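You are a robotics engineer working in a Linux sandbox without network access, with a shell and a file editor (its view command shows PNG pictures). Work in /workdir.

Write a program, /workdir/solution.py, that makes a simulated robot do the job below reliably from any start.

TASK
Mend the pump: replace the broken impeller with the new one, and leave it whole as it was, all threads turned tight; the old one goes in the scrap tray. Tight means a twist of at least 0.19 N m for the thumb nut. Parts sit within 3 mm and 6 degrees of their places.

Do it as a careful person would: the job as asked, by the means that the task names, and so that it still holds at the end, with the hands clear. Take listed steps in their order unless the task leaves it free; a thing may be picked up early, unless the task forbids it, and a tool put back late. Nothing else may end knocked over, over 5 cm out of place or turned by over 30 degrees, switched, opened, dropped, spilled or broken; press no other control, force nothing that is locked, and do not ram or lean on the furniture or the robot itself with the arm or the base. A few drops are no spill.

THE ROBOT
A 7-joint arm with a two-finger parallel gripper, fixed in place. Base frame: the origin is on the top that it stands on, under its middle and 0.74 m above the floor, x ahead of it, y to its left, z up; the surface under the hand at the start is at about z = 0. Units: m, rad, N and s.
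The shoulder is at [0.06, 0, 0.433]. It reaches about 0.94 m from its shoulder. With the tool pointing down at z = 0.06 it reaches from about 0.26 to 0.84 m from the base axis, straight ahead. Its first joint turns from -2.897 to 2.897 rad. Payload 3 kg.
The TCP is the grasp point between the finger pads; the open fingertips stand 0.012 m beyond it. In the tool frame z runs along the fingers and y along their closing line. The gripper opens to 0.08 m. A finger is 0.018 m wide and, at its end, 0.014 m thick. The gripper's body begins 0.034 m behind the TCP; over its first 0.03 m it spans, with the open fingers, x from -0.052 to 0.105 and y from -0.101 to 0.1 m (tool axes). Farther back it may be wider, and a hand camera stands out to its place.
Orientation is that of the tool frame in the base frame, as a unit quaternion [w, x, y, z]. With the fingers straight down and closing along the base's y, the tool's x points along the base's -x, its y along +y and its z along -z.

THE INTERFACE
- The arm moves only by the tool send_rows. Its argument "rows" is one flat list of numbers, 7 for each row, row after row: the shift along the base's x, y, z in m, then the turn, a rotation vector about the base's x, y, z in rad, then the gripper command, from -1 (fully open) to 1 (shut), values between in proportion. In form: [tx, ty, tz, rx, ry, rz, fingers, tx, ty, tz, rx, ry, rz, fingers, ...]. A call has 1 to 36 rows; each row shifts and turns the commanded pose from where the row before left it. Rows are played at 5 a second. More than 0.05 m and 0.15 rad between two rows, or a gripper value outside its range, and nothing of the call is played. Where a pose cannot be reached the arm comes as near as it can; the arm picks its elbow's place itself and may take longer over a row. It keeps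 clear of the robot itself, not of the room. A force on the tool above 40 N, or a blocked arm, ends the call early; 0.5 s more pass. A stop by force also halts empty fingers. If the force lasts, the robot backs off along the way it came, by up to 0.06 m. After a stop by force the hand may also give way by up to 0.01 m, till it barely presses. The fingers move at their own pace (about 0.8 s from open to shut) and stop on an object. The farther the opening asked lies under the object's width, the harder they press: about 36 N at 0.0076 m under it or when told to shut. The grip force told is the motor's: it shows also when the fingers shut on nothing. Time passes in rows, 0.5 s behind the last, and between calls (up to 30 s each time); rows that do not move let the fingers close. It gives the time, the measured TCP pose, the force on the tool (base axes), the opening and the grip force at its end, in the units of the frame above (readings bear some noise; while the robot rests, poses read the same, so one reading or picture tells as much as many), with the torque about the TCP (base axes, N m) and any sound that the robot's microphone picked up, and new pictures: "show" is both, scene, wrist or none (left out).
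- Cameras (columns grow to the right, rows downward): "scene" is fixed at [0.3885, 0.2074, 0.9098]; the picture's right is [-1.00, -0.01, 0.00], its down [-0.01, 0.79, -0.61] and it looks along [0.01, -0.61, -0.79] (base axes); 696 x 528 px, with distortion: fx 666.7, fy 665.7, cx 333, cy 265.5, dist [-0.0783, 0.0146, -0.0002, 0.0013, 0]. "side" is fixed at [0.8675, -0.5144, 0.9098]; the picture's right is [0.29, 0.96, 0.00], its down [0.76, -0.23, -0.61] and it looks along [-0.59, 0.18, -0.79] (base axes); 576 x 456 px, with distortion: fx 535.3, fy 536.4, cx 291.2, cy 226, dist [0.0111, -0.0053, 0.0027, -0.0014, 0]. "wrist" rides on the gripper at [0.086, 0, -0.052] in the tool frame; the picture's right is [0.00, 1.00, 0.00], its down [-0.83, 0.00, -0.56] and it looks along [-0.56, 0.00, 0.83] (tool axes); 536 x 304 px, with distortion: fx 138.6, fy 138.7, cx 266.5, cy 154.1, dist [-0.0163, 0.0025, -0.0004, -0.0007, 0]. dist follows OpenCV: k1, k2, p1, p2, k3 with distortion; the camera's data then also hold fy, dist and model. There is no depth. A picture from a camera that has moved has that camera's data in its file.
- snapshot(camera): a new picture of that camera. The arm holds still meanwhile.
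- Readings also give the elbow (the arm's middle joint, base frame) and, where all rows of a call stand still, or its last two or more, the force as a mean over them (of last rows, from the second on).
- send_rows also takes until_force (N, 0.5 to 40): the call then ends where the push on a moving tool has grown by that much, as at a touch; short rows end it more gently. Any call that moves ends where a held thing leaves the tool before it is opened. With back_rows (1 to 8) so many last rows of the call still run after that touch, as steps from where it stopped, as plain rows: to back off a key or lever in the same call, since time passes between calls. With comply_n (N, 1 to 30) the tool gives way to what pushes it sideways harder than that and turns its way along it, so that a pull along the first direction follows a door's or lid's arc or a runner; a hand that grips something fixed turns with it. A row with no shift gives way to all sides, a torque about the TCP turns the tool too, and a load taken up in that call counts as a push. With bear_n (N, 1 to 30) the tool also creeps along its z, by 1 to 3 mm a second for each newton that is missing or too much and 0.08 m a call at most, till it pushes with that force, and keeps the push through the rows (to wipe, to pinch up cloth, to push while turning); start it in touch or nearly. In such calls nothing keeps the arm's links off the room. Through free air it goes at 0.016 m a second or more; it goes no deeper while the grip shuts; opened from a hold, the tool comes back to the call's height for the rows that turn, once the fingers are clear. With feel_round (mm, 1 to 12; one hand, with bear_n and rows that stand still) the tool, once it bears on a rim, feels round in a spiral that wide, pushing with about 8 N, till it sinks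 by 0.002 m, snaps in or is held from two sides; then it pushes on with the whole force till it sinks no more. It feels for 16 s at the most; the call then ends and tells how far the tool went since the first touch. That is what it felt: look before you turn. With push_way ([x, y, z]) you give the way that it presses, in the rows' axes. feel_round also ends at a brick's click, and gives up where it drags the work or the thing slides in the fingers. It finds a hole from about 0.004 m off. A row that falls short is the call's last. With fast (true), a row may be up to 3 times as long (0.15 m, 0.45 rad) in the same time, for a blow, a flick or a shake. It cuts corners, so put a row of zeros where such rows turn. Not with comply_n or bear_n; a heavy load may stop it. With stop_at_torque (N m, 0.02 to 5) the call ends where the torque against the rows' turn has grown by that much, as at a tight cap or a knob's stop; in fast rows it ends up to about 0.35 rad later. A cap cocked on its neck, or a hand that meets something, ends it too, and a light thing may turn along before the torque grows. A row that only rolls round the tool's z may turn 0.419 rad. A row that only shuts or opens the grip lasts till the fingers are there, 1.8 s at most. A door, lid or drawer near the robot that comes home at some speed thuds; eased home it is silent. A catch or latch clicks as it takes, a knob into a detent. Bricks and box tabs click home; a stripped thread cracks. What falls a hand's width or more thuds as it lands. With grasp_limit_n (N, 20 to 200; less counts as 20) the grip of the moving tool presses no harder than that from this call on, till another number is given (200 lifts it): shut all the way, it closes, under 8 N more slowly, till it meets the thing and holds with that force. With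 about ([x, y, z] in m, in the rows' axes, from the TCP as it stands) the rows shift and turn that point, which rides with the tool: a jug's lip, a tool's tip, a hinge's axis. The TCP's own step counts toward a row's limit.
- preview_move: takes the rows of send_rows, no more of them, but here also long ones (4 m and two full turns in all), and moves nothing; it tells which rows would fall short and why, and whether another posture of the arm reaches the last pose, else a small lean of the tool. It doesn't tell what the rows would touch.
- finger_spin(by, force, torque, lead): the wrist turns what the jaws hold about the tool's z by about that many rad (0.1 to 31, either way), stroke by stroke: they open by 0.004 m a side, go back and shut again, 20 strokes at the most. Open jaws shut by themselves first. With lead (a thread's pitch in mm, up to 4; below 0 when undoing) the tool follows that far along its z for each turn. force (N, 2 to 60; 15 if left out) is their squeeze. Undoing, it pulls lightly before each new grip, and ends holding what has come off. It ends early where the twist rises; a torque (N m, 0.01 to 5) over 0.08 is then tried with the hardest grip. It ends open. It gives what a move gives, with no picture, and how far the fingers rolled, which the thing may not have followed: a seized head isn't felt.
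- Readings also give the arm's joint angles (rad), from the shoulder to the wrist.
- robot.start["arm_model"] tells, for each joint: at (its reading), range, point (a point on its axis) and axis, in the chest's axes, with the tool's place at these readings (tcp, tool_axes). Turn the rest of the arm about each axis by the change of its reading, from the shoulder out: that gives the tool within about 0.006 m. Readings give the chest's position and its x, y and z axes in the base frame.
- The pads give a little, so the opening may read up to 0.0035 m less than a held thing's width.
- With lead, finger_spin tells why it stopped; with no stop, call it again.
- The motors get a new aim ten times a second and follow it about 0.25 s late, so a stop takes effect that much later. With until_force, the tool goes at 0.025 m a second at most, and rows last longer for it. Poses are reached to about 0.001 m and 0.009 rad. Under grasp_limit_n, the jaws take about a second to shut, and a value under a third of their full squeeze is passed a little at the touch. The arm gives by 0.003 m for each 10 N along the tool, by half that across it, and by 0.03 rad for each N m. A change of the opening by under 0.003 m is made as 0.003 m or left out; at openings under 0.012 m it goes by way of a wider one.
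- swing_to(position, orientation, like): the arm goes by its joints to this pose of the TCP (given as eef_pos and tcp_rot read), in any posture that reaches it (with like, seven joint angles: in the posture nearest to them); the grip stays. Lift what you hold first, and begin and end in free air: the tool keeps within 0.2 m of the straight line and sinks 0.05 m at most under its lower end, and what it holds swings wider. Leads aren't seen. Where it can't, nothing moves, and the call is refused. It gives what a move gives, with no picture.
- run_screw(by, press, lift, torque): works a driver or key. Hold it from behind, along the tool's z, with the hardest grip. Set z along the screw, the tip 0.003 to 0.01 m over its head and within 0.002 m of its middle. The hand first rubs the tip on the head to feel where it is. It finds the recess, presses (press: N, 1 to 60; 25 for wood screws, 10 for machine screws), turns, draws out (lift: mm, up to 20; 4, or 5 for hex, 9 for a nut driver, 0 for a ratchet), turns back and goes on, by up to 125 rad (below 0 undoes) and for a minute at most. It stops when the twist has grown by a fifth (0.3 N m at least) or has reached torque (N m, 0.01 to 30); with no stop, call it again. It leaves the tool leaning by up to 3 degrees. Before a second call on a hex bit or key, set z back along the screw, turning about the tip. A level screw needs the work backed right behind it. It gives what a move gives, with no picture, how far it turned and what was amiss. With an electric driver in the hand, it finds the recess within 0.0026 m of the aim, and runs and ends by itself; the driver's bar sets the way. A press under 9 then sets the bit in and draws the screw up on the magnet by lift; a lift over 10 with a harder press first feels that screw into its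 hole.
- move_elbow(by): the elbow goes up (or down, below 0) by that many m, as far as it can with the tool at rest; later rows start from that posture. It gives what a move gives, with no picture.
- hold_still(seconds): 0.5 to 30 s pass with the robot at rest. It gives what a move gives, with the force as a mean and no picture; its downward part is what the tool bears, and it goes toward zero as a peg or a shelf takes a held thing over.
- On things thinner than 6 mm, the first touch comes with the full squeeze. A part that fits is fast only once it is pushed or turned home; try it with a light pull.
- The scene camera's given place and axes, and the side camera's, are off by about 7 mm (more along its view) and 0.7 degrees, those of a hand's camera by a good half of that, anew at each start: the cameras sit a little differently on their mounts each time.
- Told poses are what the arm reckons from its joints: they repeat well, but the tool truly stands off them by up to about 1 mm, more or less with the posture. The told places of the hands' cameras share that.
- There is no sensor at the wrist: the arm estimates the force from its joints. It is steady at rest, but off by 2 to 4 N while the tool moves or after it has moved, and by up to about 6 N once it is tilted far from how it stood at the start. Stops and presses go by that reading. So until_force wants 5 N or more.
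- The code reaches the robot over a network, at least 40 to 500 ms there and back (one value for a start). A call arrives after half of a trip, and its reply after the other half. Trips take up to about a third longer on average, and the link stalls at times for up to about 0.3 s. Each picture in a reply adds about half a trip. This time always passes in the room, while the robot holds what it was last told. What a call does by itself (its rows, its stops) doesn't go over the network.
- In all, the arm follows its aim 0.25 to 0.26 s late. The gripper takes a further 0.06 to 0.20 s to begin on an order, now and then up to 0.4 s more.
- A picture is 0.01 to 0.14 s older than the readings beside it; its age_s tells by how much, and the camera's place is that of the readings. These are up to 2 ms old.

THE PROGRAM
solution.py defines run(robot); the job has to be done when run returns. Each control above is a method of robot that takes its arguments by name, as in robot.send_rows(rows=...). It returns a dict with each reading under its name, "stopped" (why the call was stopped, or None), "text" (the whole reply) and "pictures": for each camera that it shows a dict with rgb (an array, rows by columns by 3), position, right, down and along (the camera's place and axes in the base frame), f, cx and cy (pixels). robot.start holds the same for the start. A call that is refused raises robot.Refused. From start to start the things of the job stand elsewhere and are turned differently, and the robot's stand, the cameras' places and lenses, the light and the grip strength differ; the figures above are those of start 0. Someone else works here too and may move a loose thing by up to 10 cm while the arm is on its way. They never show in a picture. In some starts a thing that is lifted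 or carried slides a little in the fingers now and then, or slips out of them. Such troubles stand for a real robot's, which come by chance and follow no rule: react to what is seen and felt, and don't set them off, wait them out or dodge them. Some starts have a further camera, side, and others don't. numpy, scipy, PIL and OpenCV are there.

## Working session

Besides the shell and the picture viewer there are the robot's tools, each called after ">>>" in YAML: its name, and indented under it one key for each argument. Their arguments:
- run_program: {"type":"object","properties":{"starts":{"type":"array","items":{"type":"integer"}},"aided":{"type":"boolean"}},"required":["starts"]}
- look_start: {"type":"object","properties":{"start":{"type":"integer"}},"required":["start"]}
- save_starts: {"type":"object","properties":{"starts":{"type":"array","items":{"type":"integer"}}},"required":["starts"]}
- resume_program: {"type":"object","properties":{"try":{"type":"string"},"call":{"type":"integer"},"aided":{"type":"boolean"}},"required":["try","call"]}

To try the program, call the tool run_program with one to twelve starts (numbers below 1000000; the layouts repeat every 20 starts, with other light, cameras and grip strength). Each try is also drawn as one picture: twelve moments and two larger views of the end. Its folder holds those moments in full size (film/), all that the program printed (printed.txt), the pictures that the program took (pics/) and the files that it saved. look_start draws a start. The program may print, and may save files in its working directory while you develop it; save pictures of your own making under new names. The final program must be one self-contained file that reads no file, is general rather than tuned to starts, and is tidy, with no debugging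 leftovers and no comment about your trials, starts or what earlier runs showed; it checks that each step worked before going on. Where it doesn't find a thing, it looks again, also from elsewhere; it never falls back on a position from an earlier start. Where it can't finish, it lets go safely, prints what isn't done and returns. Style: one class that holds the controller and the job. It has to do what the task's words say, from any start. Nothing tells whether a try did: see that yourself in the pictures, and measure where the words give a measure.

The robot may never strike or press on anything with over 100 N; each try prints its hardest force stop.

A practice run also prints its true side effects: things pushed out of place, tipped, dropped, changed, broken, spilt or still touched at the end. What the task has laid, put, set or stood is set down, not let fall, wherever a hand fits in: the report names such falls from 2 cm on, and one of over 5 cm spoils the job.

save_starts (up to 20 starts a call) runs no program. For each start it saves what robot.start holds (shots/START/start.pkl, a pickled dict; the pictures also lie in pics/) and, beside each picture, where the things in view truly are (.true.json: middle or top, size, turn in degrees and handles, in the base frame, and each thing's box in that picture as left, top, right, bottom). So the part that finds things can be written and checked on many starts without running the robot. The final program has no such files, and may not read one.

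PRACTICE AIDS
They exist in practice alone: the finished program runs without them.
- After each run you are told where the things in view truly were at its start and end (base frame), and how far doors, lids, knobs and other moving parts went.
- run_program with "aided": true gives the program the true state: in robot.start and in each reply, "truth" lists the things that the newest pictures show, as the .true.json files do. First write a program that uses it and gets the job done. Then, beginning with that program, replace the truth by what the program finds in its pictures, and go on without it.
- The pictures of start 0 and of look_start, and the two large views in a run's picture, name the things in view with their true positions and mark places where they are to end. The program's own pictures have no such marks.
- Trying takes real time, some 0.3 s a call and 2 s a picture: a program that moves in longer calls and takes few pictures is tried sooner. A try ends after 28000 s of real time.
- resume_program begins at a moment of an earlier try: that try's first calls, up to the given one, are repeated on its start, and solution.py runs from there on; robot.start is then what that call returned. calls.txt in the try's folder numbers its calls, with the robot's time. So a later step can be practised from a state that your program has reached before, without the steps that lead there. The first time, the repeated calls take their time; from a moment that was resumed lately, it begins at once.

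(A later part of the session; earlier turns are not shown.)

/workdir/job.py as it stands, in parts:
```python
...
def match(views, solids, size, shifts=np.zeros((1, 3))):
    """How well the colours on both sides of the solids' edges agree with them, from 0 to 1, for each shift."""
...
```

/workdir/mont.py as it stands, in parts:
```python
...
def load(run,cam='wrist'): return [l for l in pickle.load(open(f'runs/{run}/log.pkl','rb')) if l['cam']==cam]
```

```bash
cd /workdir; sed -n 385,412p runs/022_start47/log.txt | grep -v "snap \|  fit"| cut -c1-250; echo ...; sed -n 545,580p runs/022_start47/log.txt | grep -v "snap \|  fit"| cut -c1-250; echo ...; sed -n 630,664p runs/022_start47/log.txt | grep -v "snap \|  fit"| cut -c1-250;  echo ...; sed -n 893,925p runs/022_start47/log.txt | grep -v "snap \|  fit"| cut -c1-250
```

```text
#215 send10 {'until_force': 6} t=513.5 p=[0.4992, -0.1093, 0.093] y=270 pi=-0 q=[ 0.4  2.4 -1.1] F=[-0.7, 2.6, 3.5] Tz=0.05 gap=0.0733 
#216 send1  t=515.6 p=[0.4992, -0.1094, 0.0932] y=270 pi=-0 q=[ 0.4  2.4 -1.1] F=[-1.8, 2.3, 4.1] Tz=0.02 gap=0.0578 
#217 send9 {'until_force': 15} t=518.4 p=[0.4993, -0.1098, 0.1358] y=270 pi=-0 q=[ 0.6  2.5 -1.2] F=[0.0, 2.4, -0.6] Tz=-0.14 gap=0.0578 
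> put_down 
> feel_in_hand 
      true in hand [-14.   0.   4.] tilt 0
      in_hand [ 0.2  0.1 33.5] [-0. -0. -1.]
      true in hand [-14.   0.   4.] tilt 0
      true in hand [-14.   0.   4.] tilt 0
      true in hand [-14.   0.   4.] tilt 0
#222 send16  t=526.0 p=[0.7111, -0.1099, 0.1171] y=223 pi=-0 q=[ 0.4  1.7 -0.6] F=[-0.5, 1.6, 3.0] Tz=-0.11 gap=0.0 heard: thud|stopped in row 13: the held thing left the tool; the commanded pose is now the measured one
! put_down  the housing slipped out of the fingers
! take_off housing the housing slipped out of the fingers
> back_off 
#223 send1  t=527.7 p=[0.711, -0.1098, 0.117] y=223 pi=-0 q=[ 0.4  1.7 -0.6] F=[-0.6, 2.0, 3.2] Tz=-0.1 gap=0.0741 
...
      in_hand [-1.4  0.   4.7] [ 0.69 -0.    0.73]
      true in hand [12. 11. 33.] tilt 127
      true in hand [12. 11. 33.] tilt 127
      true in hand [13. 10. 33.] tilt 127
> reaches 
      = 0.0
> reaches 
      = 0.0
> reaches 
      = 0.0
> reaches 
      = 0.0
> reaches 
      = 0.0
> reaches 
      = 0.0
> reaches 
      = 0.0
> reaches 
      = 0.0
> reaches 
      = 0.0
> reaches 
      = 0.0
> reaches 
      = 0.0
> reaches 
      = 1.0
#294 send16  t=743.1 p=[0.6532, 0.0223, 0.1002] y=325 pi=25 q=[-0.5  2.1 -3. ] F=[-0.8, -0.6, 4.7] Tz=-0.03 gap=0.0 stopped in row 4: the held thing left the tool; the commanded pose is now the measured one
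! put_down  the housing slipped out of the fingers
! set_right housing the housing slipped out of the fingers
! take_off housing the housing slipped out of the fingers
> back_off 
...
      in_hand [-0.5 -0.1  4.9] [0.69 0.   0.72]
      true in hand [14. 11. 33.] tilt 127
      true in hand [14. 11. 33.] tilt 127
      true in hand [14. 11. 33.] tilt 127
> reaches 
      = 0.0
> reaches 
      = 0.0
> reaches 
      = 0.0
> reaches 
      = 0.0
> reaches 
      = 0.0
> reaches 
      = 0.0
> reaches 
      = 0.0
> reaches 
      = 0.0
> reaches 
      = 0.0
> reaches 
      = 0.0
> reaches 
      = 0.0
> reaches 
      = 1.0
#326 send21  t=850.4 p=[0.6337, -0.0005, 0.1007] y=191 pi=29 q=[-1.1  1.6 -0.7] F=[-4.1, 1.2, 2.2] Tz=0.0 gap=0.0042 stopped in row 6: the held thing left the tool; the commanded pose is now the measured one
! put_down  the housing slipped out of the fingers
! set_right housing the housing slipped out of the fingers
! take_off housing the housing slipped out of the fingers
...
! take_off housing the housing slipped out of the fingers
> back_off 
#413 send1  t=1138.0 p=[0.685, -0.0642, 0.1756] y=286 pi=38 q=[-1.1  2.  -2.2] F=[-3.0, 0.6, 3.6] Tz=-0.14 gap=0.073 
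> take_off housing
> hunt housing
#414 send3  t=1139.6 p=[0.6848, -0.0648, 0.2] y=286 pi=38 q=[-1.2  2.  -2.2] F=[0.1, 0.8, 2.7] Tz=-0.34 gap=0.073 
      clumps [(0.28, [0.806, -0.13, 0.048]), (0.19, [0.521, -0.24, 0.012]), (0.13, [0.431, -0.25, 0.072])]
> examine housing
#418 send30  t=1150.6 p=[0.7976, -0.129, 0.1694] y=92 pi=0 q=[-1.2  1.2  0.9] F=[-3.1, 1.6, 1.4] Tz=-0.08 gap=0.0798 
#419 send1  t=1151.8 p=[0.7997, -0.1275, 0.1382] y=92 pi=-0 q=[-1.2  1.2  0.9] F=[-0.2, 1.3, 4.3] Tz=-0.17 gap=0.0798 
#421 send19  t=1157.7 p=[0.7997, -0.1291, 0.1377] y=213 pi=-0 q=[-1.1  1.2 -1.2] F=[-2.0, 1.9, 3.8] Tz=-0.19 gap=0.0798 
#423 send19  t=1163.7 p=[0.7992, -0.1294, 0.1375] y=332 pi=-0 q=[-1.   1.2 -3.2] F=[-2.0, 0.2, 4.1] Tz=-0.07 gap=0.0798 
      clumps [(0.27, [0.811, -0.13, 0.048])]
      tumbled 0.46 (0.8294,-0.1301,0.0485,-45.6) tilt 127
      truth [('pump housing', [0.809, -0.122, 0.023], 127)]
> set_right housing
> reaches 
      = 0.0
> reaches 
      = 0.0
> reaches 
      = 0.0
> reaches 
      = 0.0
> reaches 
      = 0.0
> reaches 
```

```bash
cd /workdir; for r in runs/020_start* runs/022_start*; do echo -n "$r: "; grep -c "left the tool" $r/log.txt | tr '\n' ' '; grep "left the tool" $r/log.txt | grep -o "send[0-9]*\|t=[0-9.]*\|row [0-9]*" | tr '\n' ' '; echo; done; sed -n 412,545p runs/022_start47/log.txt | grep -v "snap \|  fit\|reaches\|= 0.0"| cut -c1-200
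```

```text
runs/020_start20: 0 
runs/020_start27: 1 send1 t=256.8 row 1 
runs/020_start28: 0 
runs/020_start29: 1 send17 t=239.0 row 13 
runs/020_start35: 1 send17 t=145.7 row 10 
runs/020_start41: 1 send18 t=258.4 row 18 
runs/020_start42: 1 send17 t=315.3 row 5 
runs/020_start43: 1 send14 t=361.5 row 7 
runs/020_start44: 0 
runs/020_start45: 0 
runs/020_start46: 0 
runs/020_start51: 0 
runs/022_start29: 6 send22 t=216.1 row 5 send29 t=337.2 row 1 send17 t=451.7 row 1 send30 t=499.2 row 18 send18 t=896.5 row 16 send3 t=991.5 row 3 
runs/022_start35: 1 send15 t=797.3 row 8 
runs/022_start43: 2 send25 t=136.3 row 5 send20 t=384.1 row 5 
runs/022_start47: 4 send18 t=224.9 row 12 send16 t=526.0 row 13 send16 t=743.1 row 4 send21 t=850.4 row 6 
runs/022_start48: 0 
runs/022_start49: 0 
runs/022_start50: 3 send18 t=140.6 row 11 send22 t=356.0 row 18 send3 t=579.6 row 3 
runs/022_start52: 0 
runs/022_start53: 0 
runs/022_start54: 0 
runs/022_start56: 0 
runs/022_start57: 0 
#223 send1  t=527.7 p=[0.711, -0.1098, 0.117] y=223 pi=-0 q=[ 0.4  1.7 -0.6] F=[-0.6, 2.0, 3.2] Tz=-0.1 gap=0.0741 
#224 send3  t=529.4 p=[0.7107, -0.1098, 0.1599] y=223 pi=-0 q=[ 0.5  1.7 -0.6] F=[-1.8, -1.5, 2.3] Tz=-0.23 gap=0.0741 
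> take_off housing
> hunt housing
#225 send3  t=530.9 p=[0.7105, -0.1099, 0.1999] y=223 pi=-1 q=[ 0.5  1.8 -0.6] F=[-0.3, 1.9, 3.8] Tz=-0.08 gap=0.0741 
      clumps [(0.17, [0.581, -0.225, 0.012]), (0.12, [0.536, -0.1, 0.06]), (0.1, [0.501, 0.06, 0.036])]
> examine housing
#229 send21  t=539.8 p=[0.7114, -0.1098, 0.1106] y=103 pi=-0 q=[0.1 1.7 1.3] F=[-2.8, 0.2, 2.0] Tz=-0.11 gap=0.0802 
#231 send19  t=545.7 p=[0.7111, -0.1099, 0.1086] y=223 pi=0 q=[ 0.5  1.7 -0.6] F=[0.6, 0.1, 5.3] Tz=0.09 gap=0.0802 
#233 send19  t=551.8 p=[0.7108, -0.1098, 0.111] y=343 pi=-0 q=[ 0.8  1.7 -2.5] F=[-0.9, 1.9, 4.0] Tz=0.01 gap=0.0802 
      clumps [(0.08, [0.666, -0.095, 0.108])]
#235 send5  t=554.8 p=[0.7104, -0.1102, 0.1997] y=342 pi=-0 q=[ 0.9  1.7 -2.5] F=[-0.3, 1.0, 3.7] Tz=-0.1 gap=0.0802 
#236 send5  t=556.8 p=[0.7111, -0.1096, 0.3411] y=342 pi=-0 q=[ 1.1  1.7 -2.6] F=[-1.3, 1.9, -0.2] Tz=-0.09 gap=0.0802 
#237 swin0 {'position': [0.7111, -0.1096, 0.3411], 'orientation': [0.001, 0.988, -0.154, -0.001], 'like': [-0.16676712129807827, 0.0, 0.0, 2.4, 0.0, 0.8, -2.9991092573489704]} t=559.6 p=[0.7115, -0.10
#238 send19  t=564.5 p=[0.4962, -0.1096, 0.3391] y=215 pi=0 q=[-0.   2.5 -0.8] F=[0.0, 2.3, 5.7] Tz=-0.03 gap=0.0802 
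      clumps [(0.33, [0.566, -0.235, 0.036]), (0.16, [0.421, -0.285, 0.108]), (0.14, [0.541, -0.115, 0.06])]
> examine housing
#242 send21  t=573.7 p=[0.5652, -0.2359, 0.3392] y=77 pi=-0 q=[-0.1  2.1  1.4] F=[-2.2, 2.7, 4.1] Tz=0.05 gap=0.0802 
#243 send7  t=576.1 p=[0.5667, -0.2344, 0.1261] y=76 pi=-0 q=[-0.1  2.2  1.3] F=[-0.8, 1.7, 2.5] Tz=0.07 gap=0.0802 
#245 send19  t=582.0 p=[0.5657, -0.2344, 0.126] y=196 pi=0 q=[ 0.3  2.1 -0.4] F=[-0.2, 2.3, 2.8] Tz=-0.04 gap=0.0802 
#247 send18  t=587.6 p=[0.5668, -0.2341, 0.1259] y=316 pi=0 q=[ 0.7  2.1 -2.2] F=[0.2, 0.9, 2.1] Tz=-0.07 gap=0.0802 
      clumps [(0.25, [0.576, -0.225, 0.048])]
      tumbled 0.35 (0.5578,-0.2291,0.0483,143.0) tilt 127
      truth [('pump housing', [0.579, -0.236, 0.023], 127)]
> set_right housing
      = 1.0
#250 send19  t=619.6 p=[0.5446, -0.2324, 0.1009] y=194 pi=-15 q=[ 0.3  2.3 -0.7] F=[-0.5, -0.3, 4.5] Tz=-0.04 gap=0.0718 
#251 send17 {'until_force': 6} t=624.0 p=[0.5588, -0.2293, 0.0526] y=194 pi=-15 q=[ 0.3  2.2 -0.6] F=[-1.7, 0.5, 4.3] Tz=-0.09 gap=0.0718 
#252 send1  t=625.9 p=[0.5588, -0.2292, 0.0527] y=194 pi=-15 q=[ 0.3  2.2 -0.7] F=[-1.7, 0.7, 4.5] Tz=-0.08 gap=0.057 
#253 send6 {'until_force': 15} t=628.1 p=[0.5545, -0.23, 0.0826] y=194 pi=-15 q=[ 0.3  2.3 -0.7] F=[0.1, 3.1, 2.3] Tz=-0.2 gap=0.057 
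#254 send1  t=629.4 p=[0.5544, -0.2297, 0.1001] y=194 pi=-15 q=[ 0.3  2.3 -0.6] F=[-0.4, 0.4, 2.7] Tz=-0.1 gap=0.057 
> put_down 
> feel_in_hand 
      true in hand [-10. -11.  34.] tilt 127
      in_hand [ 1.9 -0.   4.8] [-0.62  0.    0.79]
      true in hand [-10. -11.  34.] tilt 127
      true in hand [-10. -11.  34.] tilt 127
      true in hand [-10. -11.  34.] tilt 127
      = 1.0
#260 send23  t=642.1 p=[0.6204, 0.071, 0.0796] y=164 pi=-45 q=[-0.9  2.  -1.4] F=[-2.2, -2.1, 5.3] Tz=0.23 gap=0.057 
#261 send1  t=643.3 p=[0.6202, 0.0706, 0.0723] y=163 pi=-45 q=[-0.9  2.  -1.4] F=[-0.6, 0.0, 5.8] Tz=0.0 gap=0.057 
#262 send7 {'until_force': 6} t=645.6 p=[0.6209, 0.07, 0.0604] y=164 pi=-45 q=[-0.9  2.  -1.3] F=[-0.5, 0.5, 7.4] Tz=-0.09 gap=0.057 stopped in row 6: the force on the tool changed by as much as was a
#263 send3 {'until_force': 6} t=647.1 p=[0.6203, 0.0701, 0.0608] y=164 pi=-45 q=[-0.9  2.  -1.3] F=[-2.0, -0.6, 5.6] Tz=-0.12 gap=0.057 stopped in row 3: the force on the tool changed by as much as wa
#264 send1  t=648.5 p=[0.6204, 0.0701, 0.0608] y=164 pi=-45 q=[-0.9  2.  -1.3] F=[-1.7, -0.4, 4.2] Tz=-0.11 gap=0.073 
#265 send3  t=650.0 p=[0.5899, 0.0783, 0.0926] y=164 pi=-45 q=[-0.9  2.1 -1.2] F=[1.3, 0.3, 5.2] Tz=-0.18 gap=0.073 
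> hunt housing
#266 send6  t=652.3 p=[0.59, 0.0789, 0.1994] y=164 pi=-45 q=[-1.1  2.3 -1.2] F=[0.1, 1.9, 5.0] Tz=-0.25 gap=0.073 
      clumps [(0.21, [0.652, 0.044, 0.072]), (0.21, [0.637, 0.044, 0.024]), (0.17, [0.517, -0.241, 0.012])]
> examine housing
#270 send16  t=660.6 p=[0.637, 0.0452, 0.1138] y=92 pi=0 q=[-1.   2.   0.9] F=[-1.2, 0.6, 3.9] Tz=0.03 gap=0.0798 
#272 send19  t=666.5 p=[0.6367, 0.0451, 0.1142] y=212 pi=0 q=[-0.8  2.  -1.1] F=[-2.3, 0.5, 2.7] Tz=-0.05 gap=0.0798 
#274 send19  t=672.3 p=[0.637, 0.0451, 0.1143] y=332 pi=-0 q=[-0.5  2.  -3. ] F=[0.1, 0.8, 3.7] Tz=-0.02 gap=0.0798 
      clumps [(0.26, [0.652, 0.054, 0.048])]
#276 send30  t=680.4 p=[0.6485, 0.0538, 0.1378] y=137 pi=-0 q=[-1.   2.   0.2] F=[-2.4, 1.0, 3.6] Tz=-0.1 gap=0.0798 
#277 send5  t=682.4 p=[0.652, 0.0548, 0.1379] y=104 pi=0 q=[-1.   1.9  0.7] F=[0.9, 2.4, 2.7] Tz=0.07 gap=0.0798 
#279 send19  t=688.5 p=[0.6524, 0.0549, 0.1378] y=224 pi=0 q=[-0.9  1.9 -1.3] F=[-0.2, 1.4, 2.8] Tz=0.09 gap=0.0798 
#281 send19  t=694.5 p=[0.6521, 0.0549, 0.1386] y=344 pi=-0 q=[-0.6  2.  -3.2] F=[-1.5, 2.2, 4.0] Tz=-0.08 gap=0.0798 
      clumps [(0.29, [0.652, 0.054, 0.048])]
      tumbled 0.47 (0.6366,0.0647,0.0484,111.0) tilt 127
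      truth [('pump housing', [0.651, 0.048, 0.023], 127)]
> set_right housing
      = 1.0
#284 send4  t=726.3 p=[0.6284, 0.068, 0.1019] y=342 pi=10 q=[-0.4  2.1 -3.3] F=[-0.9, 0.8, 3.7] Tz=0.07 gap=0.0718 
#285 send17 {'until_force': 6} t=730.7 p=[0.637, 0.0637, 0.0528] y=342 pi=10 q=[-0.3  2.  -3.3] F=[0.4, 0.6, 4.6] Tz=0.1 gap=0.0718 
#286 send1  t=732.8 p=[0.637, 0.0636, 0.0529] y=342 pi=10 q=[-0.3  2.  -3.3] F=[0.5, 0.5, 4.7] Tz=0.1 gap=0.0566 
#287 send6 {'until_force': 15} t=735.0 p=[0.6348, 0.0637, 0.0824] y=342 pi=10 q=[-0.4  2.1 -3.3] F=[0.9, 1.9, 1.6] Tz=-0.21 gap=0.0566 
#288 send1  t=736.1 p=[0.6343, 0.0636, 0.1002] y=342 pi=10 q=[-0.4  2.1 -3.3] F=[0.0, 0.7, 2.6] Tz=-0.2 gap=0.0566 
> put_down 
> feel_in_hand 
      true in hand [12. 11. 33.] tilt 127
      in_hand [-1.4  0.   4.7] [ 0.69 -0.    0.73]
```

```bash
cd /workdir; sed -n 160,183p runs/022_start47/log.txt | grep -v "snap \|  fit\|reaches\|= 0.0"| cut -c1-250;  echo; sed -n 580,632p runs/022_start47/log.txt | grep -v "snap \|  fit\|reaches\|= 0.0"| cut -c1-200; echo; sed -n 800,830p runs/022_start56/log.txt | grep -v "snap \|  fit"| cut -c1-250;  sed -n 2760,2790p runs/022_start56/log.txt | grep -v "snap \|  fit"| cut -c1-450; grep -n "blocked\|force above\|stopped in" runs/022_start56/log.txt | cut -c1-420 | head
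```

```text
      true in hand [ 8. -0. 16.] tilt 84
      in_hand [22.4 -0.1 35.7] [-0.61  0.   -0.79]
      true in hand [ 8. -0. 16.] tilt 84
      true in hand [ 8. -0. 16.] tilt 84
      true in hand [ 8. -0. 16.] tilt 84
      = 1.0
#100 send18  t=224.9 p=[0.5083, 0.0397, 0.0993] y=181 pi=-17 q=[0.6 2.4 1.6] F=[0.3, 0.6, 5.0] Tz=0.11 gap=0.0 stopped in row 12: the held thing left the tool; the commanded pose is now the measured one
! put_down  the thumb nut slipped out of the fingers
! set_right thumb nut the thumb nut slipped out of the fingers
! take_off thumb nut the thumb nut slipped out of the fingers

> back_off 
#295 send1  t=745.1 p=[0.6532, 0.0222, 0.1001] y=325 pi=25 q=[-0.5  2.1 -3. ] F=[-1.1, -0.2, 4.2] Tz=-0.07 gap=0.073 
#296 send3  t=746.8 p=[0.6532, 0.0219, 0.1601] y=325 pi=25 q=[-0.7  2.2 -2.9] F=[-0.6, 1.8, 3.9] Tz=-0.18 gap=0.073 
> take_off housing
> hunt housing
#297 send2  t=748.2 p=[0.6533, 0.0217, 0.1999] y=324 pi=24 q=[-0.8  2.2 -2.9] F=[0.0, 1.3, 2.2] Tz=-0.12 gap=0.073 
      clumps [(0.27, [0.574, 0.057, 0.012]), (0.2, [0.519, -0.233, 0.012]), (0.1, [0.274, 0.082, 0.012])]
> examine housing
#301 send30  t=759.4 p=[0.5789, 0.0553, 0.1999] y=121 pi=2 q=[-1.3  2.2  0.3] F=[1.2, -0.7, 3.3] Tz=0.03 gap=0.0798 
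#302 send5  t=761.4 p=[0.5732, 0.0565, 0.1014] y=107 pi=-0 q=[-1.1  2.2  0.5] F=[-1.9, 1.4, 4.7] Tz=0.19 gap=0.0798 
#304 send19  t=767.3 p=[0.5734, 0.0569, 0.1033] y=228 pi=-0 q=[-1.1  2.2 -1.6] F=[-1.1, 1.0, 2.6] Tz=0.01 gap=0.0798 
#306 send19  t=773.3 p=[0.573, 0.0566, 0.1019] y=348 pi=0 q=[-1.   2.2 -3.6] F=[-0.5, 1.7, 5.6] Tz=-0.03 gap=0.0798 
      clumps [(0.23, [0.589, 0.057, 0.048])]
#308 send30  t=781.6 p=[0.5845, 0.0573, 0.1378] y=159 pi=-0 q=[-1.2  2.2 -0.4] F=[-1.5, 0.8, 4.0] Tz=-0.1 gap=0.0798 
#309 send8  t=784.2 p=[0.5885, 0.0564, 0.1378] y=106 pi=0 q=[-1.2  2.1  0.6] F=[-1.3, 2.1, 2.5] Tz=0.02 gap=0.0798 
#311 send19  t=790.1 p=[0.5884, 0.056, 0.138] y=227 pi=0 q=[-1.2  2.1 -1.5] F=[0.2, 1.8, 3.6] Tz=-0.09 gap=0.0798 
#313 send18  t=795.8 p=[0.5879, 0.0581, 0.1384] y=346 pi=-0 q=[-1.1  2.2 -3.6] F=[-1.0, 3.3, 2.6] Tz=-0.07 gap=0.0798 
      clumps [(0.27, [0.579, 0.057, 0.048])]
      tumbled 0.4 (0.5962,0.0494,0.0485,-75.1) tilt 127
      truth [('pump housing', [0.583, 0.067, 0.023], 127)]
> set_right housing
      = 1.0
#316 send30  t=833.7 p=[0.6046, 0.0469, 0.1021] y=156 pi=10 q=[-1.2  2.  -0.3] F=[-3.5, 1.1, 4.4] Tz=0.06 gap=0.0718 
#317 send17 {'until_force': 6} t=838.1 p=[0.5971, 0.0501, 0.0529] y=156 pi=10 q=[-1.1  1.9 -0.3] F=[-1.0, 0.8, 4.0] Tz=0.1 gap=0.0718 
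#318 send1  t=840.0 p=[0.5971, 0.0502, 0.0531] y=156 pi=10 q=[-1.1  1.9 -0.3] F=[-1.1, 1.0, 4.2] Tz=0.12 gap=0.0566 
#319 send6 {'until_force': 15} t=842.1 p=[0.5986, 0.0493, 0.0824] y=156 pi=10 q=[-1.1  2.  -0.3] F=[-0.9, 2.1, 0.7] Tz=-0.16 gap=0.0566 
#320 send1  t=843.4 p=[0.5993, 0.0493, 0.1002] y=156 pi=10 q=[-1.2  2.  -0.3] F=[-1.3, 2.4, 0.1] Tz=-0.03 gap=0.0566 
> put_down 
> feel_in_hand 
      true in hand [14. 11. 33.] tilt 127
      in_hand [-0.5 -0.1  4.9] [0.69 0.   0.72]
      true in hand [14. 11. 33.] tilt 127

      in_hand [-22.7  -0.2  20.5] [ 0.85  0.01 -0.52]
      true in hand [-1. -1.  7.] tilt 84
      true in hand [-1. -1.  7.] tilt 84
      true in hand [-1. -1.  7.] tilt 84
> reaches 
      = 0.0
> reaches 
      = 0.0
> reaches 
      = 0.0
> reaches 
      = 0.0
> reaches 
      = 0.0
> reaches 
      = 0.0
> reaches 
      = 0.0
> reaches 
      = 0.0
> reaches 
      = 0.0
> reaches 
      = 0.0
> reaches 
      = 0.0
      = 0.0
> reaches 
      = 0.0
> reaches 
      = 0.0
> reaches 
      = 0.0
> reaches 
      = 0.0
#1000 send12  t=886.8 p=[-0.0563, -0.4411, 0.2186] y=7 pi=-25 q=[-0.5  2.  -1.4] F=[1.3, 1.1, -1.2] Tz=0.15 gap=0.024 out of reach, approached as far as the arm can: row 7 (row 7: joint 5, 6 at its end (1 is at the shoulder); short by 0.021 m and 0.017 rad)|hardest press of base, trunk or arm so far: 43 N|stops so far: 3, the hardest at 40 N
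! put_down  the arm does not reach that far
! set_right thumb nut the arm does not reach that far
! refit thumb nut the arm does not reach that far
! tighten thumb nut the arm does not reach that far
> back_off 
> put_down 
> feel_in_hand 
      true in hand [-1. -1.  7.] tilt 84
      in_hand [-22.9  -0.2  20.8] [ 0.85  0.01 -0.52]
      true in hand [-1. -1.  8.] tilt 84
127:#77 send7 {'until_force': 6} t=133.0 p=[0.3107, -0.3868, 0.0484] y=160 pi=1 q=[0.3 2.3 0. ] F=[-1.4, 0.9, 0.7] Tz=-0.07 gap=0.0243 stopped in row 6: the force on the tool changed by as much as was asked; the commanded pose now lies on the row's line, as far along as the tool got
128:#78 send3 {'until_force': 6} t=134.0 p=[0.3107, -0.3869, 0.0483] y=160 pi=2 q=[0.3 2.3 0. ] F=[-1.2, 1.6, 0.3] Tz=-0.01 gap=0.0243 stopped in row 2: the force on the tool changed by as much as was asked; the commanded pose now lies on the row's line, as far along as the tool got
215:#132 send7 {'until_force': 6} t=224.2 p=[0.2306, -0.3174, 0.0481] y=217 pi=0 q=[ 0.4  2.5 -0.5] F=[0.0, 1.6, 2.9] Tz=0.08 gap=0.0246 stopped in row 6: the force on the tool changed by as much as was asked; the commanded pose now lies on the row's line, as far along as the tool got
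216:#133 send3 {'until_force': 6} t=225.1 p=[0.2305, -0.3174, 0.0481] y=217 pi=0 q=[ 0.4  2.5 -0.5] F=[0.3, 1.4, 0.8] Tz=-0.01 gap=0.0246 stopped in row 2: the force on the tool changed by as much as was asked; the commanded pose now lies on the row's line, as far along as the tool got
249:#148 send7 {'until_force': 6} t=244.9 p=[0.32, -0.618, 0.0337] y=166 pi=0 q=[ 0.4  1.5 -0.6] F=[0.7, 1.6, 1.4] Tz=0.01 gap=0.0576 stopped in row 6: the force on the tool changed by as much as was asked; the commanded pose now lies on the row's line, as far along as the tool got
250:#149 send3 {'until_force': 6} t=246.1 p=[0.3205, -0.6178, 0.0335] y=165 pi=0 q=[ 0.4  1.5 -0.6] F=[0.4, 2.1, 0.7] Tz=-0.12 gap=0.0576 stopped in row 3: the force on the tool changed by as much as was asked; the commanded pose now lies on the row's line, as far along as the tool got
283:#164 send7 {'until_force': 6} t=265.8 p=[0.0183, -0.3466, 0.0326] y=131 pi=0 q=[-0.2  2.6 -0.2] F=[-0.8, 0.2, -1.4] Tz=0.03 gap=0.0132 stopped in row 6: the force on the tool changed by as much as was asked; the commanded pose now lies on the row's line, as far along as the tool got
284:#165 send3 {'until_force': 6} t=266.7 p=[0.0182, -0.3467, 0.0325] y=131 pi=0 q=[-0.2  2.6 -0.2] F=[-0.9, -0.3, -0.7] Tz=0.07 gap=0.0132 stopped in row 2: the force on the tool changed by as much as was asked; the commanded pose now lies on the row's line, as far along as the tool got
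325:#180 send11 {'until_force': 6} t=289.0 p=[0.1707, -0.4671, 0.0934] y=152 pi=0 q=[ 0.2  2.4 -0.5] F=[-0.7, 3.9, 1.2] Tz=0.08 gap=0.0132 stopped in row 11: the force on the tool changed by as much as was asked; the commanded pose now lies on the row's line, as far along as the tool got
326:#181 send2 {'until_force': 6} t=290.0 p=[0.1707, -0.4671, 0.0934] y=152 pi=1 q=[ 0.2  2.4 -0.5] F=[-0.2, 4.0, 1.3] Tz=0.01 gap=0.0132 stopped in row 2: the force on the tool changed by as much as was asked; the commanded pose now lies on the row's line, as far along as the tool got
```

```bash
cd /workdir; for s in 29 43 50 35; do echo "=== $s"; n=$(grep -c "left the tool" runs/022_start$s/log.txt); for i in $(seq 1 $n); do grep -v "snap \|^ *fit \|reaches\|  = " runs/022_start$s/log.txt | awk -v n=$i '{L[NR]=$0} /left the tool/{c++; if(c==n)k=NR} END{for(i=k-9;i<=k+2;i++)print substr(L[i],1,210)}' | sed 's/ F=\[[^]]*\] Tz=[-0-9.]*//' | uniq; echo; done; done
```

```text
=== 29
#124 send3 {'until_force': 8} t=212.2 p=[0.4206, -0.5055, 0.1263] y=307 pi=-0 q=[ 0.7  1.8 -2.7] gap=0.0245 
#125 send3 {'until_force': 15} t=213.4 p=[0.4208, -0.5056, 0.1372] y=307 pi=-0 q=[ 0.7  1.9 -2.6] gap=0.0245 
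> put_down 
> feel_in_hand 
      true in hand [-1.  0. 23.] tilt 0
      in_hand [ 1.   0.1 47.8] [-0. -0. -1.]
      true in hand [-0. -1. 23.] tilt 0
#130 send22  t=216.1 p=[0.4237, -0.4787, 0.1673] y=293 pi=0 q=[ 0.7  2.  -2.4] gap=0.0 stopped in row 5: the held thing left the tool; the commanded pose is now the measured one
! put_down  the thumb nut slipped out of the fingers
! take_off thumb nut the thumb nut slipped out of the fingers

#178 send30  t=325.8 p=[0.5874, -0.5039, 0.0763] y=105 pi=-23 q=[0.4 1.5 1.4] gap=0.0394 
#179 send4  t=327.1 p=[0.5877, -0.4995, 0.0629] y=85 pi=-25 q=[0.3 1.4 1.7] gap=0.0394 
#180 send17 {'until_force': 6} t=331.1 p=[0.586, -0.5216, 0.0164] y=85 pi=-25 q=[0.3 1.3 1.7] gap=0.0394 
#181 send1  t=332.3 p=[0.5862, -0.5216, 0.0166] y=85 pi=-25 q=[0.3 1.3 1.7] gap=0.0241 
#182 send6 {'until_force': 15} t=334.1 p=[0.5866, -0.5157, 0.0448] y=85 pi=-25 q=[0.3 1.3 1.7] gap=0.0241 
#183 send3  t=335.3 p=[0.5861, -0.5153, 0.1002] y=85 pi=-25 q=[0.3 1.5 1.7] gap=0.0182 
> put_down 
> feel_in_hand 
      in_hand [-22.6   0.1  19.3] [ 0.85 -0.   -0.52]
#189 send29  t=337.2 p=[0.5852, -0.5143, 0.1004] y=86 pi=-25 q=[0.3 1.5 1.7] gap=0.0 stopped in row 1: the held thing left the tool; the commanded pose is now the measured one
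! put_down  the thumb nut slipped out of the fingers
! set_right thumb nut the thumb nut slipped out of the fingers

#238 send6 {'until_force': 15} t=448.1 p=[0.4287, -0.3507, 0.0492] y=61 pi=10 q=[0.3 2.2 1.3] gap=0.0241 
#239 send3  t=449.3 p=[0.4286, -0.3499, 0.0998] y=61 pi=10 q=[0.3 2.3 1.3] gap=0.0241 
> put_down 
> feel_in_hand 
      true in hand [16. -0. 11.] tilt 84
      in_hand [39.9  0.1 17. ] [-0.96 -0.   -0.27]
      true in hand [16. -0. 11.] tilt 84
#245 send17  t=451.7 p=[0.4287, -0.35, 0.0994] y=61 pi=10 q=[0.1 2.3 1. ] gap=0.0 heard: thud|stopped in row 1: the held thing left the tool; the commanded pose is now the measured o
! put_down  the thumb nut slipped out of the fingers
! set_right thumb nut the thumb nut slipped out of the fingers

#263 send6 {'until_force': 15} t=492.7 p=[0.5384, -0.3397, 0.0453] y=75 pi=-25 q=[-0.6  2.   1.2] gap=0.0241 
#264 send3  t=493.8 p=[0.538, -0.3394, 0.0993] y=75 pi=-25 q=[-0.7  2.1  1.2] gap=0.0241 
> put_down 
> feel_in_hand 
      true in hand [-1. -0.  6.] tilt 83
      in_hand [-23.7   0.2  19.5] [ 0.85 -0.01 -0.52]
      true in hand [-1. -0.  6.] tilt 83
#270 send30  t=499.2 p=[0.4784, -0.326, 0.0999] y=179 pi=28 q=[-0.2  1.9 -0.4] gap=0.0 stopped in row 18: the held thing left the tool; the commanded pose is now the measured one
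! put_down  the thumb nut slipped out of the fingers
! set_right thumb nut the thumb nut slipped out of the fingers

#448 send6 {'until_force': 15} t=890.0 p=[0.3698, -0.3198, 0.0456] y=176 pi=10 q=[ 0.3  2.3 -0. ] gap=0.016 
#449 send3  t=891.2 p=[0.3698, -0.3198, 0.0997] y=176 pi=10 q=[ 0.4  2.4 -0.1] gap=0.016 
> put_down 
> feel_in_hand 
      true in hand [-11.   1.   2.] tilt 83
      in_hand [11.9 -0.   9.1] [-0.96  0.   -0.28]
      true in hand [-11.   1.   3.] tilt 83
#455 send18  t=896.5 p=[0.5239, -0.387, 0.0925] y=86 pi=-25 q=[-0.4  2.1  1.6] gap=0.0 stopped in row 16: the held thing left the tool; the commanded pose is now the measured one
! put_down  the thumb nut slipped out of the fingers
! set_right thumb nut the thumb nut slipped out of the fingers

#493 send19  t=968.4 p=[0.466, -0.3373, 0.0757] y=309 pi=0 q=[ 0.7  2.1 -2.2] gap=0.0797 
      clumps [(0.34, [0.461, -0.337, 0.012]), (0.11, [0.481, -0.372, 0.072]), (0.1, [0.491, -0.282, 0.084])]
      tumbled 0.42 (0.4734,-0.3312,0.0090,-133.7) tilt 84
      truth [('thumb nut', [0.449, -0.338, 0.011], 84), ('thumb nut', [0.29, -0.321, 0.025], 0)]
> set_right thumb nut
#497 send18  t=983.2 p=[0.443, -0.3411, 0.0693] y=197 pi=-0 q=[ 0.4  2.2 -0.4] gap=0.0388 
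#498 send17 {'until_force': 6} t=987.3 p=[0.4421, -0.3387, 0.0174] y=197 pi=-0 q=[ 0.3  2.1 -0.4] gap=0.0388 
#499 send1  t=988.2 p=[0.4426, -0.3388, 0.0176] y=197 pi=0 q=[ 0.3  2.1 -0.4] gap=0.0241 
#500 send6 {'until_force': 15} t=990.0 p=[0.4428, -0.3392, 0.0479] y=197 pi=0 q=[ 0.3  2.2 -0.4] gap=0.0241 
#501 send3  t=991.5 p=[0.442, -0.3388, 0.1] y=197 pi=0 q=[ 0.4  2.2 -0.5] gap=0.0 heard: thud|stopped in row 3: the held thing left the tool; the commanded pose is now the measured on
! set_right thumb nut the thumb nut slipped out of the fingers
! refit thumb nut the thumb nut slipped out of the fingers

=== 43
#68 send3 {'until_force': 8} t=131.5 p=[0.3206, 0.4502, 0.1256] y=421 pi=-0 q=[ 0.7  2.2 -2.5] gap=0.0243 
#69 send3 {'until_force': 15} t=132.8 p=[0.3212, 0.4502, 0.1374] y=421 pi=-0 q=[ 0.8  2.2 -2.5] gap=0.0243 
> put_down 
> feel_in_hand 
      true in hand [-1.  1. 24.] tilt 1
      in_hand [-0.  -0.1 47.6] [ 0.01  0.   -1.  ]
      true in hand [-1.  1. 24.] tilt 1
#74 send25  t=136.3 p=[0.3034, 0.4701, 0.1532] y=400 pi=-0 q=[ 0.7  2.2 -2.2] gap=0.0 stopped in row 5: the held thing left the tool; the commanded pose is now the measured one
! put_down  the thumb nut slipped out of the fingers
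! take_off thumb nut the thumb nut slipped out of the fingers

      settle 7 ['0.58(0.5876,0.4983,0.0000,-177.3)']
#211 send2  t=374.8 p=[0.5874, 0.4985, 0.0766] y=273 pi=-0 q=[ 0.3  1.3 -0.7] gap=0.0799 
#212 send1  t=375.7 p=[0.5884, 0.498, 0.0633] y=273 pi=0 q=[ 0.3  1.3 -0.7] gap=0.0799 
#213 send11 {'until_force': 6} t=378.6 p=[0.5868, 0.4983, 0.0322] y=273 pi=0 q=[ 0.3  1.2 -0.7] gap=0.0799 
      settle 7 ['0.45(0.5879,0.4981,0.0000,-177.4)']
#215 send1  t=380.9 p=[0.5867, 0.4983, 0.0321] y=273 pi=0 q=[ 0.3  1.2 -0.7] gap=0.0575 
#216 send4 {'until_force': 15} t=382.4 p=[0.5872, 0.4972, 0.0521] y=273 pi=0 q=[ 0.3  1.3 -0.7] gap=0.0575 
> slide_on housing
INJECT housing
#217 send20  t=384.1 p=[0.5862, 0.4972, 0.1351] y=273 pi=0 q=[ 0.3  1.4 -0.7] gap=0.0032 stopped in row 5: the held thing left the tool; the commanded pose is now the measured one
#218 send1  t=385.0 p=[0.5863, 0.4973, 0.155] y=273 pi=0 q=[ 0.3  1.4 -0.7] gap=0.0 
#219 send1  t=385.9 p=[0.5863, 0.4974, 0.1549] y=273 pi=0 q=[ 0.3  1.4 -0.7] gap=0.0 

=== 50
#68 send4 {'until_force': 8} t=133.9 p=[0.3428, -0.4277, 0.1259] y=305 pi=-0 q=[ 0.3  2.3 -2.9] gap=0.0245 
#69 send3 {'until_force': 15} t=135.2 p=[0.3432, -0.4274, 0.1396] y=305 pi=-0 q=[ 0.3  2.3 -2.9] gap=0.0245 
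> put_down 
> feel_in_hand 
      true in hand [ 0.  1. 25.] tilt 1
      in_hand [ 0.2 -0.  48.8] [-0.  0. -1.]
      true in hand [ 0.  1. 25.] tilt 1
#74 send18  t=140.6 p=[0.4929, -0.3933, 0.1691] y=249 pi=-1 q=[ 0.2  2.1 -1.8] gap=0.0 heard: thud|stopped in row 11: the held thing left the tool; the commanded pose is now the meas
! put_down  the thumb nut slipped out of the fingers
! take_off thumb nut the thumb nut slipped out of the fingers

#176 send3 {'until_force': 8} t=347.8 p=[0.4196, -0.5038, 0.1266] y=307 pi=0 q=[ 0.4  1.9 -2.8] gap=0.0245 
#177 send3 {'until_force': 15} t=349.1 p=[0.4195, -0.5038, 0.1389] y=307 pi=0 q=[ 0.4  1.9 -2.8] gap=0.0245 
> put_down 
> feel_in_hand 
      true in hand [ 0. -0. 25.] tilt 0
      in_hand [ 0.1 -0.1 49.2] [ 0.  0. -1.]
      true in hand [ 0. -0. 25.] tilt 0
#182 send22  t=356.0 p=[0.4424, -0.3172, 0.1613] y=208 pi=-0 q=[ 0.2  2.4 -1.1] gap=0.0 heard: thud|stopped in row 18: the held thing left the tool; the commanded pose is now the me
! put_down  the thumb nut slipped out of the fingers
! take_off thumb nut the thumb nut slipped out of the fingers

      clumps [(0.36, [0.516, -0.467, 0.012]), (0.1, [0.481, -0.457, 0.06]), (0.08, [0.536, -0.507, 0.084])]
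      tumbled 0.48 (0.5135,-0.4718,0.0086,145.5) tilt 84
      truth [('thumb nut', [0.519, -0.448, 0.012], 84), ('thumb nut', [0.525, -0.392, 0.025], 0)]
> set_right thumb nut
#272 send30  t=568.6 p=[0.5168, -0.447, 0.0759] y=87 pi=4 q=[-1.1  1.6  0.2] gap=0.052 
#273 send7  t=570.7 p=[0.5173, -0.4451, 0.0683] y=48 pi=5 q=[-1.1  1.7  0.8] gap=0.052 
#274 send17 {'until_force': 6} t=574.9 p=[0.5204, -0.4416, 0.0169] y=47 pi=5 q=[-1.   1.6  0.8] gap=0.052 
#275 send1  t=576.2 p=[0.5204, -0.4417, 0.0171] y=47 pi=5 q=[-1.   1.6  0.8] gap=0.0248 
#276 send6 {'until_force': 15} t=578.2 p=[0.5201, -0.4426, 0.0475] y=47 pi=5 q=[-1.   1.6  0.8] gap=0.0248 
#277 send3  t=579.6 p=[0.5199, -0.4424, 0.0995] y=47 pi=5 q=[-1.1  1.7  0.8] gap=0.0 heard: thud|stopped in row 3: the held thing left the tool; the commanded pose is now the measure
! set_right thumb nut the thumb nut slipped out of the fingers
! take_off thumb nut the thumb nut slipped out of the fingers

=== 35
#406 send15  t=784.8 p=[0.6037, 0.3512, 0.0933] y=225 pi=0 q=[-0.4  1.7 -0.5] gap=0.0493 
      settle 2 ['0.62(0.6035,0.3494,0.0000,0.0)']
#408 send2  t=786.8 p=[0.6036, 0.3495, 0.0933] y=225 pi=0 q=[-0.4  1.7 -0.5] gap=0.0493 
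#409 send1  t=787.9 p=[0.6033, 0.3492, 0.0775] y=225 pi=-0 q=[-0.4  1.7 -0.6] gap=0.0493 
#410 send10 {'until_force': 6} t=790.7 p=[0.6027, 0.3494, 0.0478] y=225 pi=-0 q=[-0.3  1.7 -0.6] gap=0.0493 
      settle 2 ['0.57(0.6036,0.3496,0.0000,0.0)']
#412 send1  t=793.2 p=[0.6027, 0.3494, 0.048] y=225 pi=-0 q=[-0.3  1.7 -0.6] gap=0.0246 
#413 send4 {'until_force': 15} t=794.8 p=[0.6031, 0.3484, 0.0683] y=225 pi=-0 q=[-0.4  1.7 -0.5] gap=0.0246 
> slide_on thumb nut
#414 send15  t=797.3 p=[0.6145, 0.312, 0.1507] y=221 pi=0 q=[-0.4  1.8 -0.5] gap=0.0 heard: thud|stopped in row 8: the held thing left the tool; the commanded pose is now the measure
! slide_on thumb nut the thumb nut slipped out of the fingers
! refit thumb nut the thumb nut slipped out of the fingers
```

```bash
cd /workdir; cat > slips.py <<'E'
import re,sys,glob
for f in sorted(sum((glob.glob(f'runs/{r}_start*/log.txt') for r in sys.argv[1:]),[])):
    L=open(f).read().split('\n'); out=[]; ctx=None; part=None; cur=None
    for i,l in enumerate(L):
        m=re.match(r'> (set_right|pick_up|unscrew|take_off|scrap|refit) (.*)',l)
        if m:
            part=m[2].split()[0][0]+m[2].split()[-1][0]
            ctx={'set_right':'S','pick_up':'p'}.get(m[1],'f')
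        if "'until_force': 15" in l:
            cur=[ctx+':'+part,'']; out.append(cur)
        if l.startswith('INJECT') and cur: cur[1]='(i)'
        if 'left the tool' in l and cur: cur[1]+='(SLIP)'
    print(f.split('/')[1],' '.join(a+b for a,b in out))
E
python slips.py 020 021 022
```

```text
020_start20 f:tn f:tn f:hh f:bi p:ni p:hh p:tn p:tn
020_start27 f:tn f:tn(SLIP) f:hh f:bi p:ni p:hh p:tn p:tn
020_start28 f:tn f:tn f:hh f:bi p:ni p:hh p:tn p:tn
020_start29 f:tn f:tn f:hh(SLIP)
020_start35 f:tn(SLIP)
020_start41 f:tn f:tn f:hh(SLIP) f:bi p:ni p:hh p:tn p:tn
020_start42 f:tn f:tn f:hh f:bi p:ni p:hh(SLIP) p:hh p:tn p:tn
020_start43 f:tn f:tn f:hh f:bi p:ni p:hh p:tn(SLIP)
020_start44 f:tn f:tn f:hh f:bi p:ni p:hh p:tn p:tn
020_start45 f:tn f:tn f:hh f:bi p:ni p:hh p:tn p:tn
020_start46 f:tn f:tn f:hh f:bi p:ni p:hh p:tn p:tn
020_start51 f:tn f:tn f:hh f:bi p:ni p:hh p:tn p:tn
021_start35 S:tn(SLIP) S:tn S:tn
022_start29 f:tn f:tn(SLIP) S:tn(i) S:tn(SLIP) S:tn S:tn(SLIP) S:tn(SLIP) S:tn S:tn f:hh f:bi p:ni p:hh(i) p:hh S:tn(SLIP) S:tn S:tn(SLIP) S:tn S:tn p:tn p:tn
022_start35 f:tn(i) S:tn S:tn(i) S:tn f:tn f:hh f:bi p:ni p:hh p:tn p:tn(i) S:tn p:tn(SLIP) S:tn p:tn
022_start43 f:tn(SLIP) S:tn f:tn f:hh f:bi p:ni p:hh(i)(SLIP) p:hh p:tn(i)
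022_start47 f:tn(i) S:tn(SLIP) S:tn S:tn f:tn f:hh(SLIP) S:hh S:hh(SLIP) S:hh(SLIP) S:hh(i) S:hh S:hh(i)
022_start48 f:tn(i) S:tn f:tn(i) S:tn f:hh(i) f:bi(i) S:bi p:bi p:ni p:hh(i) p:hh p:tn p:tn
022_start49 f:tn(i) S:tn f:tn(i) S:tn f:hh(i)
022_start50 f:tn(SLIP) S:tn S:tn f:tn(SLIP) S:tn(i) S:tn(i) S:tn(i) S:tn(SLIP) S:tn f:hh(i) S:hh f:bi p:ni p:hh p:tn(i) S:tn p:tn S:tn p:tn
022_start52 f:tn(i) S:tn f:tn(i) S:tn S:tn S:tn f:hh f:bi(i)
022_start53 f:tn f:tn f:hh f:bi p:ni(i) S:ni p:ni(i) S:ni S:ni p:ni(i) S:ni p:ni p:hh p:tn S:tn p:tn
022_start54 f:tn(i) S:tn S:tn S:tn f:tn(i) S:tn f:hh f:bi S:ni(i) p:ni(i) S:ni p:ni(i) S:ni S:ni p:ni p:hh p:tn p:tn
022_start56 f:tn f:tn f:hh f:bi p:ni p:hh(i) S:hh p:hh(i) p:hh S:tn p:tn(i) S:tn S:tn p:tn(i) S:tn
022_start57 f:tn(i) S:tn f:tn(i) S:tn f:hh(i) S:hh f:bi p:ni(i) p:ni(i) S:ni S:ni p:ni p:hh S:tn p:tn p:tn
```

```bash
cd /workdir; tail -1 runs/022_start56/log.txt | cut -c1-500; ls runs/022_start56/film; grep -n "stops so far" runs/022_start56/log.txt | head -2 | cut -c1-400; python - <<'E'
import pickle,numpy as np
s=pickle.load(open('shots/0/start.pkl','rb'))
print(s.keys()); 
import pprint; pprint.pprint(s['arm_model'],width=200)
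print(s['joint angles'], s['elbow'])
E
```

```text
END [('pump', '(0.1703,-0.4675,0.0000,135.2)'), ('scrap tray', '(0.0199,-0.3395,0.0000,-5.8)'), ('leaflet', '(0.0005,-0.7171,0.0000,126.8)'), ('thumb nut', None), ('thumb nut', '(0.2300,-0.3177,0.0000,0.0)'), ('housing', '(0.1708,-0.4669,0.0603,135.1)'), ('broken impeller', '(0.0189,-0.3476,0.0034,114.4)'), ('new impeller', '(0.1706,-0.4670,0.0642,45.2)')] cpu 969.253481544
00_0s.png
01_89s.png
02_216s.png
03_499s.png
04_625s.png
05_815s.png
06_1105s.png
07_1246s.png
08_1391s.png
09_1671s.png
10_1959s.png
11_2256s.png
489:#267 send15 {'until_force': 6} t=491.0 p=[0.1711, -0.4664, 0.0927] y=225 pi=-0 q=[ 0.5  2.3 -1.5] F=[0.2, 2.0, -0.2] Tz=0.02 gap=0.0576 stops so far: 1, the hardest at 40 N|stopped in row 15: the force on the tool passed its limit at 40 N (the readings are from after the stop); the commanded pose is now the measured one
490:#268 send2 {'until_force': 6} t=492.1 p=[0.1711, -0.4665, 0.0926] y=225 pi=-0 q=[ 0.5  2.3 -1.5] F=[-1.2, 1.7, -0.3] Tz=0.0 gap=0.0576 stops so far: 1, the hardest at 40 N|stopped in row 2: the force on the tool changed by as much as was asked; the commanded pose now lies on the row's line, as far along as the tool got
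dict_keys(['stopped', 'text', 'time_s', 'eef_pos', 'tcp_rot', 'wrist_force', 'wrist_torque', 'finger_gap', 'finger_force', 'joint angles', 'elbow', 'chest position', 'chest axes', 'pictures', 'arm_model'])
{'at': [-1.50133, -0.13404, -0.00087, 2.46109, 0.0, 0.81455, -1.50133],
 'axis': [[0.0, 0.0, 1.0], [0.9976, 0.0694, 0.0], [-0.0093, 0.1333, 0.991], [0.9976, 0.0685, 0.0001], [0.0499, -0.7256, -0.6863], [0.9976, 0.0686, 0.0001], [0.0001, 0.0, -1.0]],
 'point': [[0.06, 0.0, 0.0], [0.06, 0.0, 0.0], [0.0571, 0.0421, 0.3132], [0.0627, -0.0395, 0.3242], [0.0857, -0.3746, 0.1207], [0.0857, -0.3746, 0.1207], [0.0918, -0.4624, 0.0137]],
 'range': [[-2.86234, 2.86234], [-1.72788, 1.72788], [-2.86234, 2.86234], [0.10472, 3.03687], [-2.86234, 2.86234], [-0.57596, 3.12414], [-3.64774, 2.07694]],
 'slides': [False, False, False, False, False, False, False],
 'tcp': [0.0918, -0.4624, -0.0863],
 'tool_axes': [[-1.0, 0.0009, -0.0001], [0.0009, 1.0, 0.0], [0.0001, 0.0, -1.0]]}
[-1.501, -0.134, -0.002, 2.461, 0.0, 0.815, -1.501] [0.0631, -0.039, 0.7569]
```

View /workdir/runs/022_start56/film/05_815s.png

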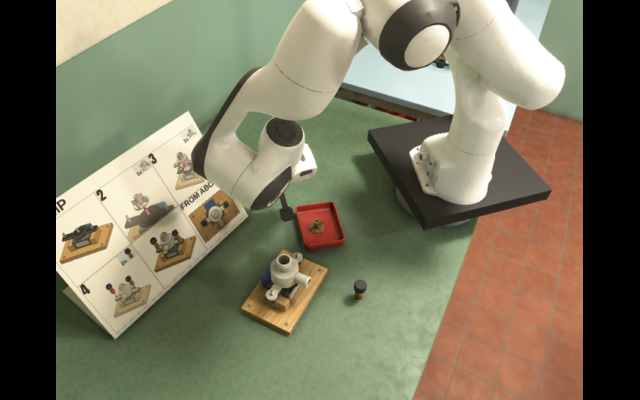

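```bash
cd /workdir; sed -n 470,505p runs/022_start56/log.txt | grep -v "snap " | cut -c1-220; grep -h "hardest\|forearm\|leant" runs/02[012]*/log.txt | grep -o "stops so far: [0-9]*, the hardest at [0-9]* N" | sort | uniq -c; grep -l "stops so far" runs/0{15,16,20,21,22}*/log.txt
```

```text
      settle 7 ['0.34(0.3115,-0.6334,0.0000,-166.8)']
#262 send1  t=480.6 p=[0.3105, -0.6335, 0.0327] y=283 pi=-0 q=[ 0.7  1.4 -2.5] F=[-0.8, 1.5, 0.1] Tz=0.23 gap=0.0576 
#263 send4 {'until_force': 15} t=481.9 p=[0.311, -0.6338, 0.0528] y=283 pi=-0 q=[ 0.7  1.5 -2.5] F=[-0.9, 2.4, 1.1] Tz=0.03 gap=0.0576 
> slide_on housing
#264 send17  t=486.0 p=[0.1699, -0.4667, 0.1321] y=225 pi=0 q=[ 0.6  2.4 -1.5] F=[-1.2, 2.3, -0.5] Tz=0.13 gap=0.0576 
> feel_in_hand 
      true in hand [-13.   0.   2.] tilt 0
      fit [ 0.3 -0.3 -0.4  0.1 -5. ] 0.46
      fit [ -4.4  -0.3  -0.4 -12.3  -6.6] 0.38
      fit [-0.4 -0.3  0.5  9.4  0.5] 0.23
      fit [ -1.7   0.1   0.5 -10.7 -42.9] 0.23
      fit [  0.2  -0.3  -0.3   4.9 -31.5] 0.28
      fit [ 5.2 -0.3 -0.4  1.1 -4.9] 0.46
      fit [ 0.8 -0.4  3.9 -3.5 -4.3] 0.43
      fit [ 3.5 -0.2 -0.3 25.9 -4.8] 0.28
      fit [ 0.2 -0.4 -0.2  4.8 28. ] 0.3
      in_hand [ 0.6  0.  32.3] [-0.01 -0.   -1.  ]
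#266 send1  t=487.4 p=[0.1703, -0.4685, 0.1321] y=225 pi=-1 q=[ 0.6  2.4 -1.5] F=[-0.6, 0.0, 0.2] Tz=0.19 gap=0.0576 
#267 send15 {'until_force': 6} t=491.0 p=[0.1711, -0.4664, 0.0927] y=225 pi=-0 q=[ 0.5  2.3 -1.5] F=[0.2, 2.0, -0.2] Tz=0.02 gap=0.0576 stops so far: 1, the hardest at 40 N|stopped in row 15: the force on the tool passed
#268 send2 {'until_force': 6} t=492.1 p=[0.1711, -0.4665, 0.0926] y=225 pi=-0 q=[ 0.5  2.3 -1.5] F=[-1.2, 1.7, -0.3] Tz=0.0 gap=0.0576 stops so far: 1, the hardest at 40 N|stopped in row 2: the force on the tool changed 
#269 send1  t=493.3 p=[0.1712, -0.4665, 0.0925] y=225 pi=-0 q=[ 0.5  2.3 -1.5] F=[-0.6, 1.3, -0.5] Tz=0.02 gap=0.0735 stops so far: 1, the hardest at 40 N
#270 send3  t=494.4 p=[0.1702, -0.4665, 0.1372] y=225 pi=-0 q=[ 0.6  2.4 -1.6] F=[1.1, 2.4, 0.0] Tz=0.11 gap=0.0735 stops so far: 1, the hardest at 40 N
> confirm housing
      refine 0.36 [ 0.2 -0.3 -0.4] (0.1711,-0.4671,0.0599,135.0) tilt 0
> tighten thumb nut
> refit thumb nut
> pick_up thumb nut
#272 send12  t=498.6 p=[0.3096, -0.3875, 0.0931] y=165 pi=0 q=[ 0.4  2.4 -0.2] F=[-0.6, 2.8, 0.8] Tz=0.08 gap=0.0486 stops so far: 1, the hardest at 40 N
      settle 2 ['0.02(0.3272,-0.3681,0.0000,0.0)']
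! pick_up thumb nut the thumb nut is not where it was
! refit thumb nut the thumb nut is not where it was
! tighten thumb nut the thumb nut is not where it was
> back_off 
     80 stops so far: 1, the hardest at 40 N
      1 stops so far: 2, the hardest at 40 N
     34 stops so far: 3, the hardest at 40 N
runs/022_start56/log.txt
```

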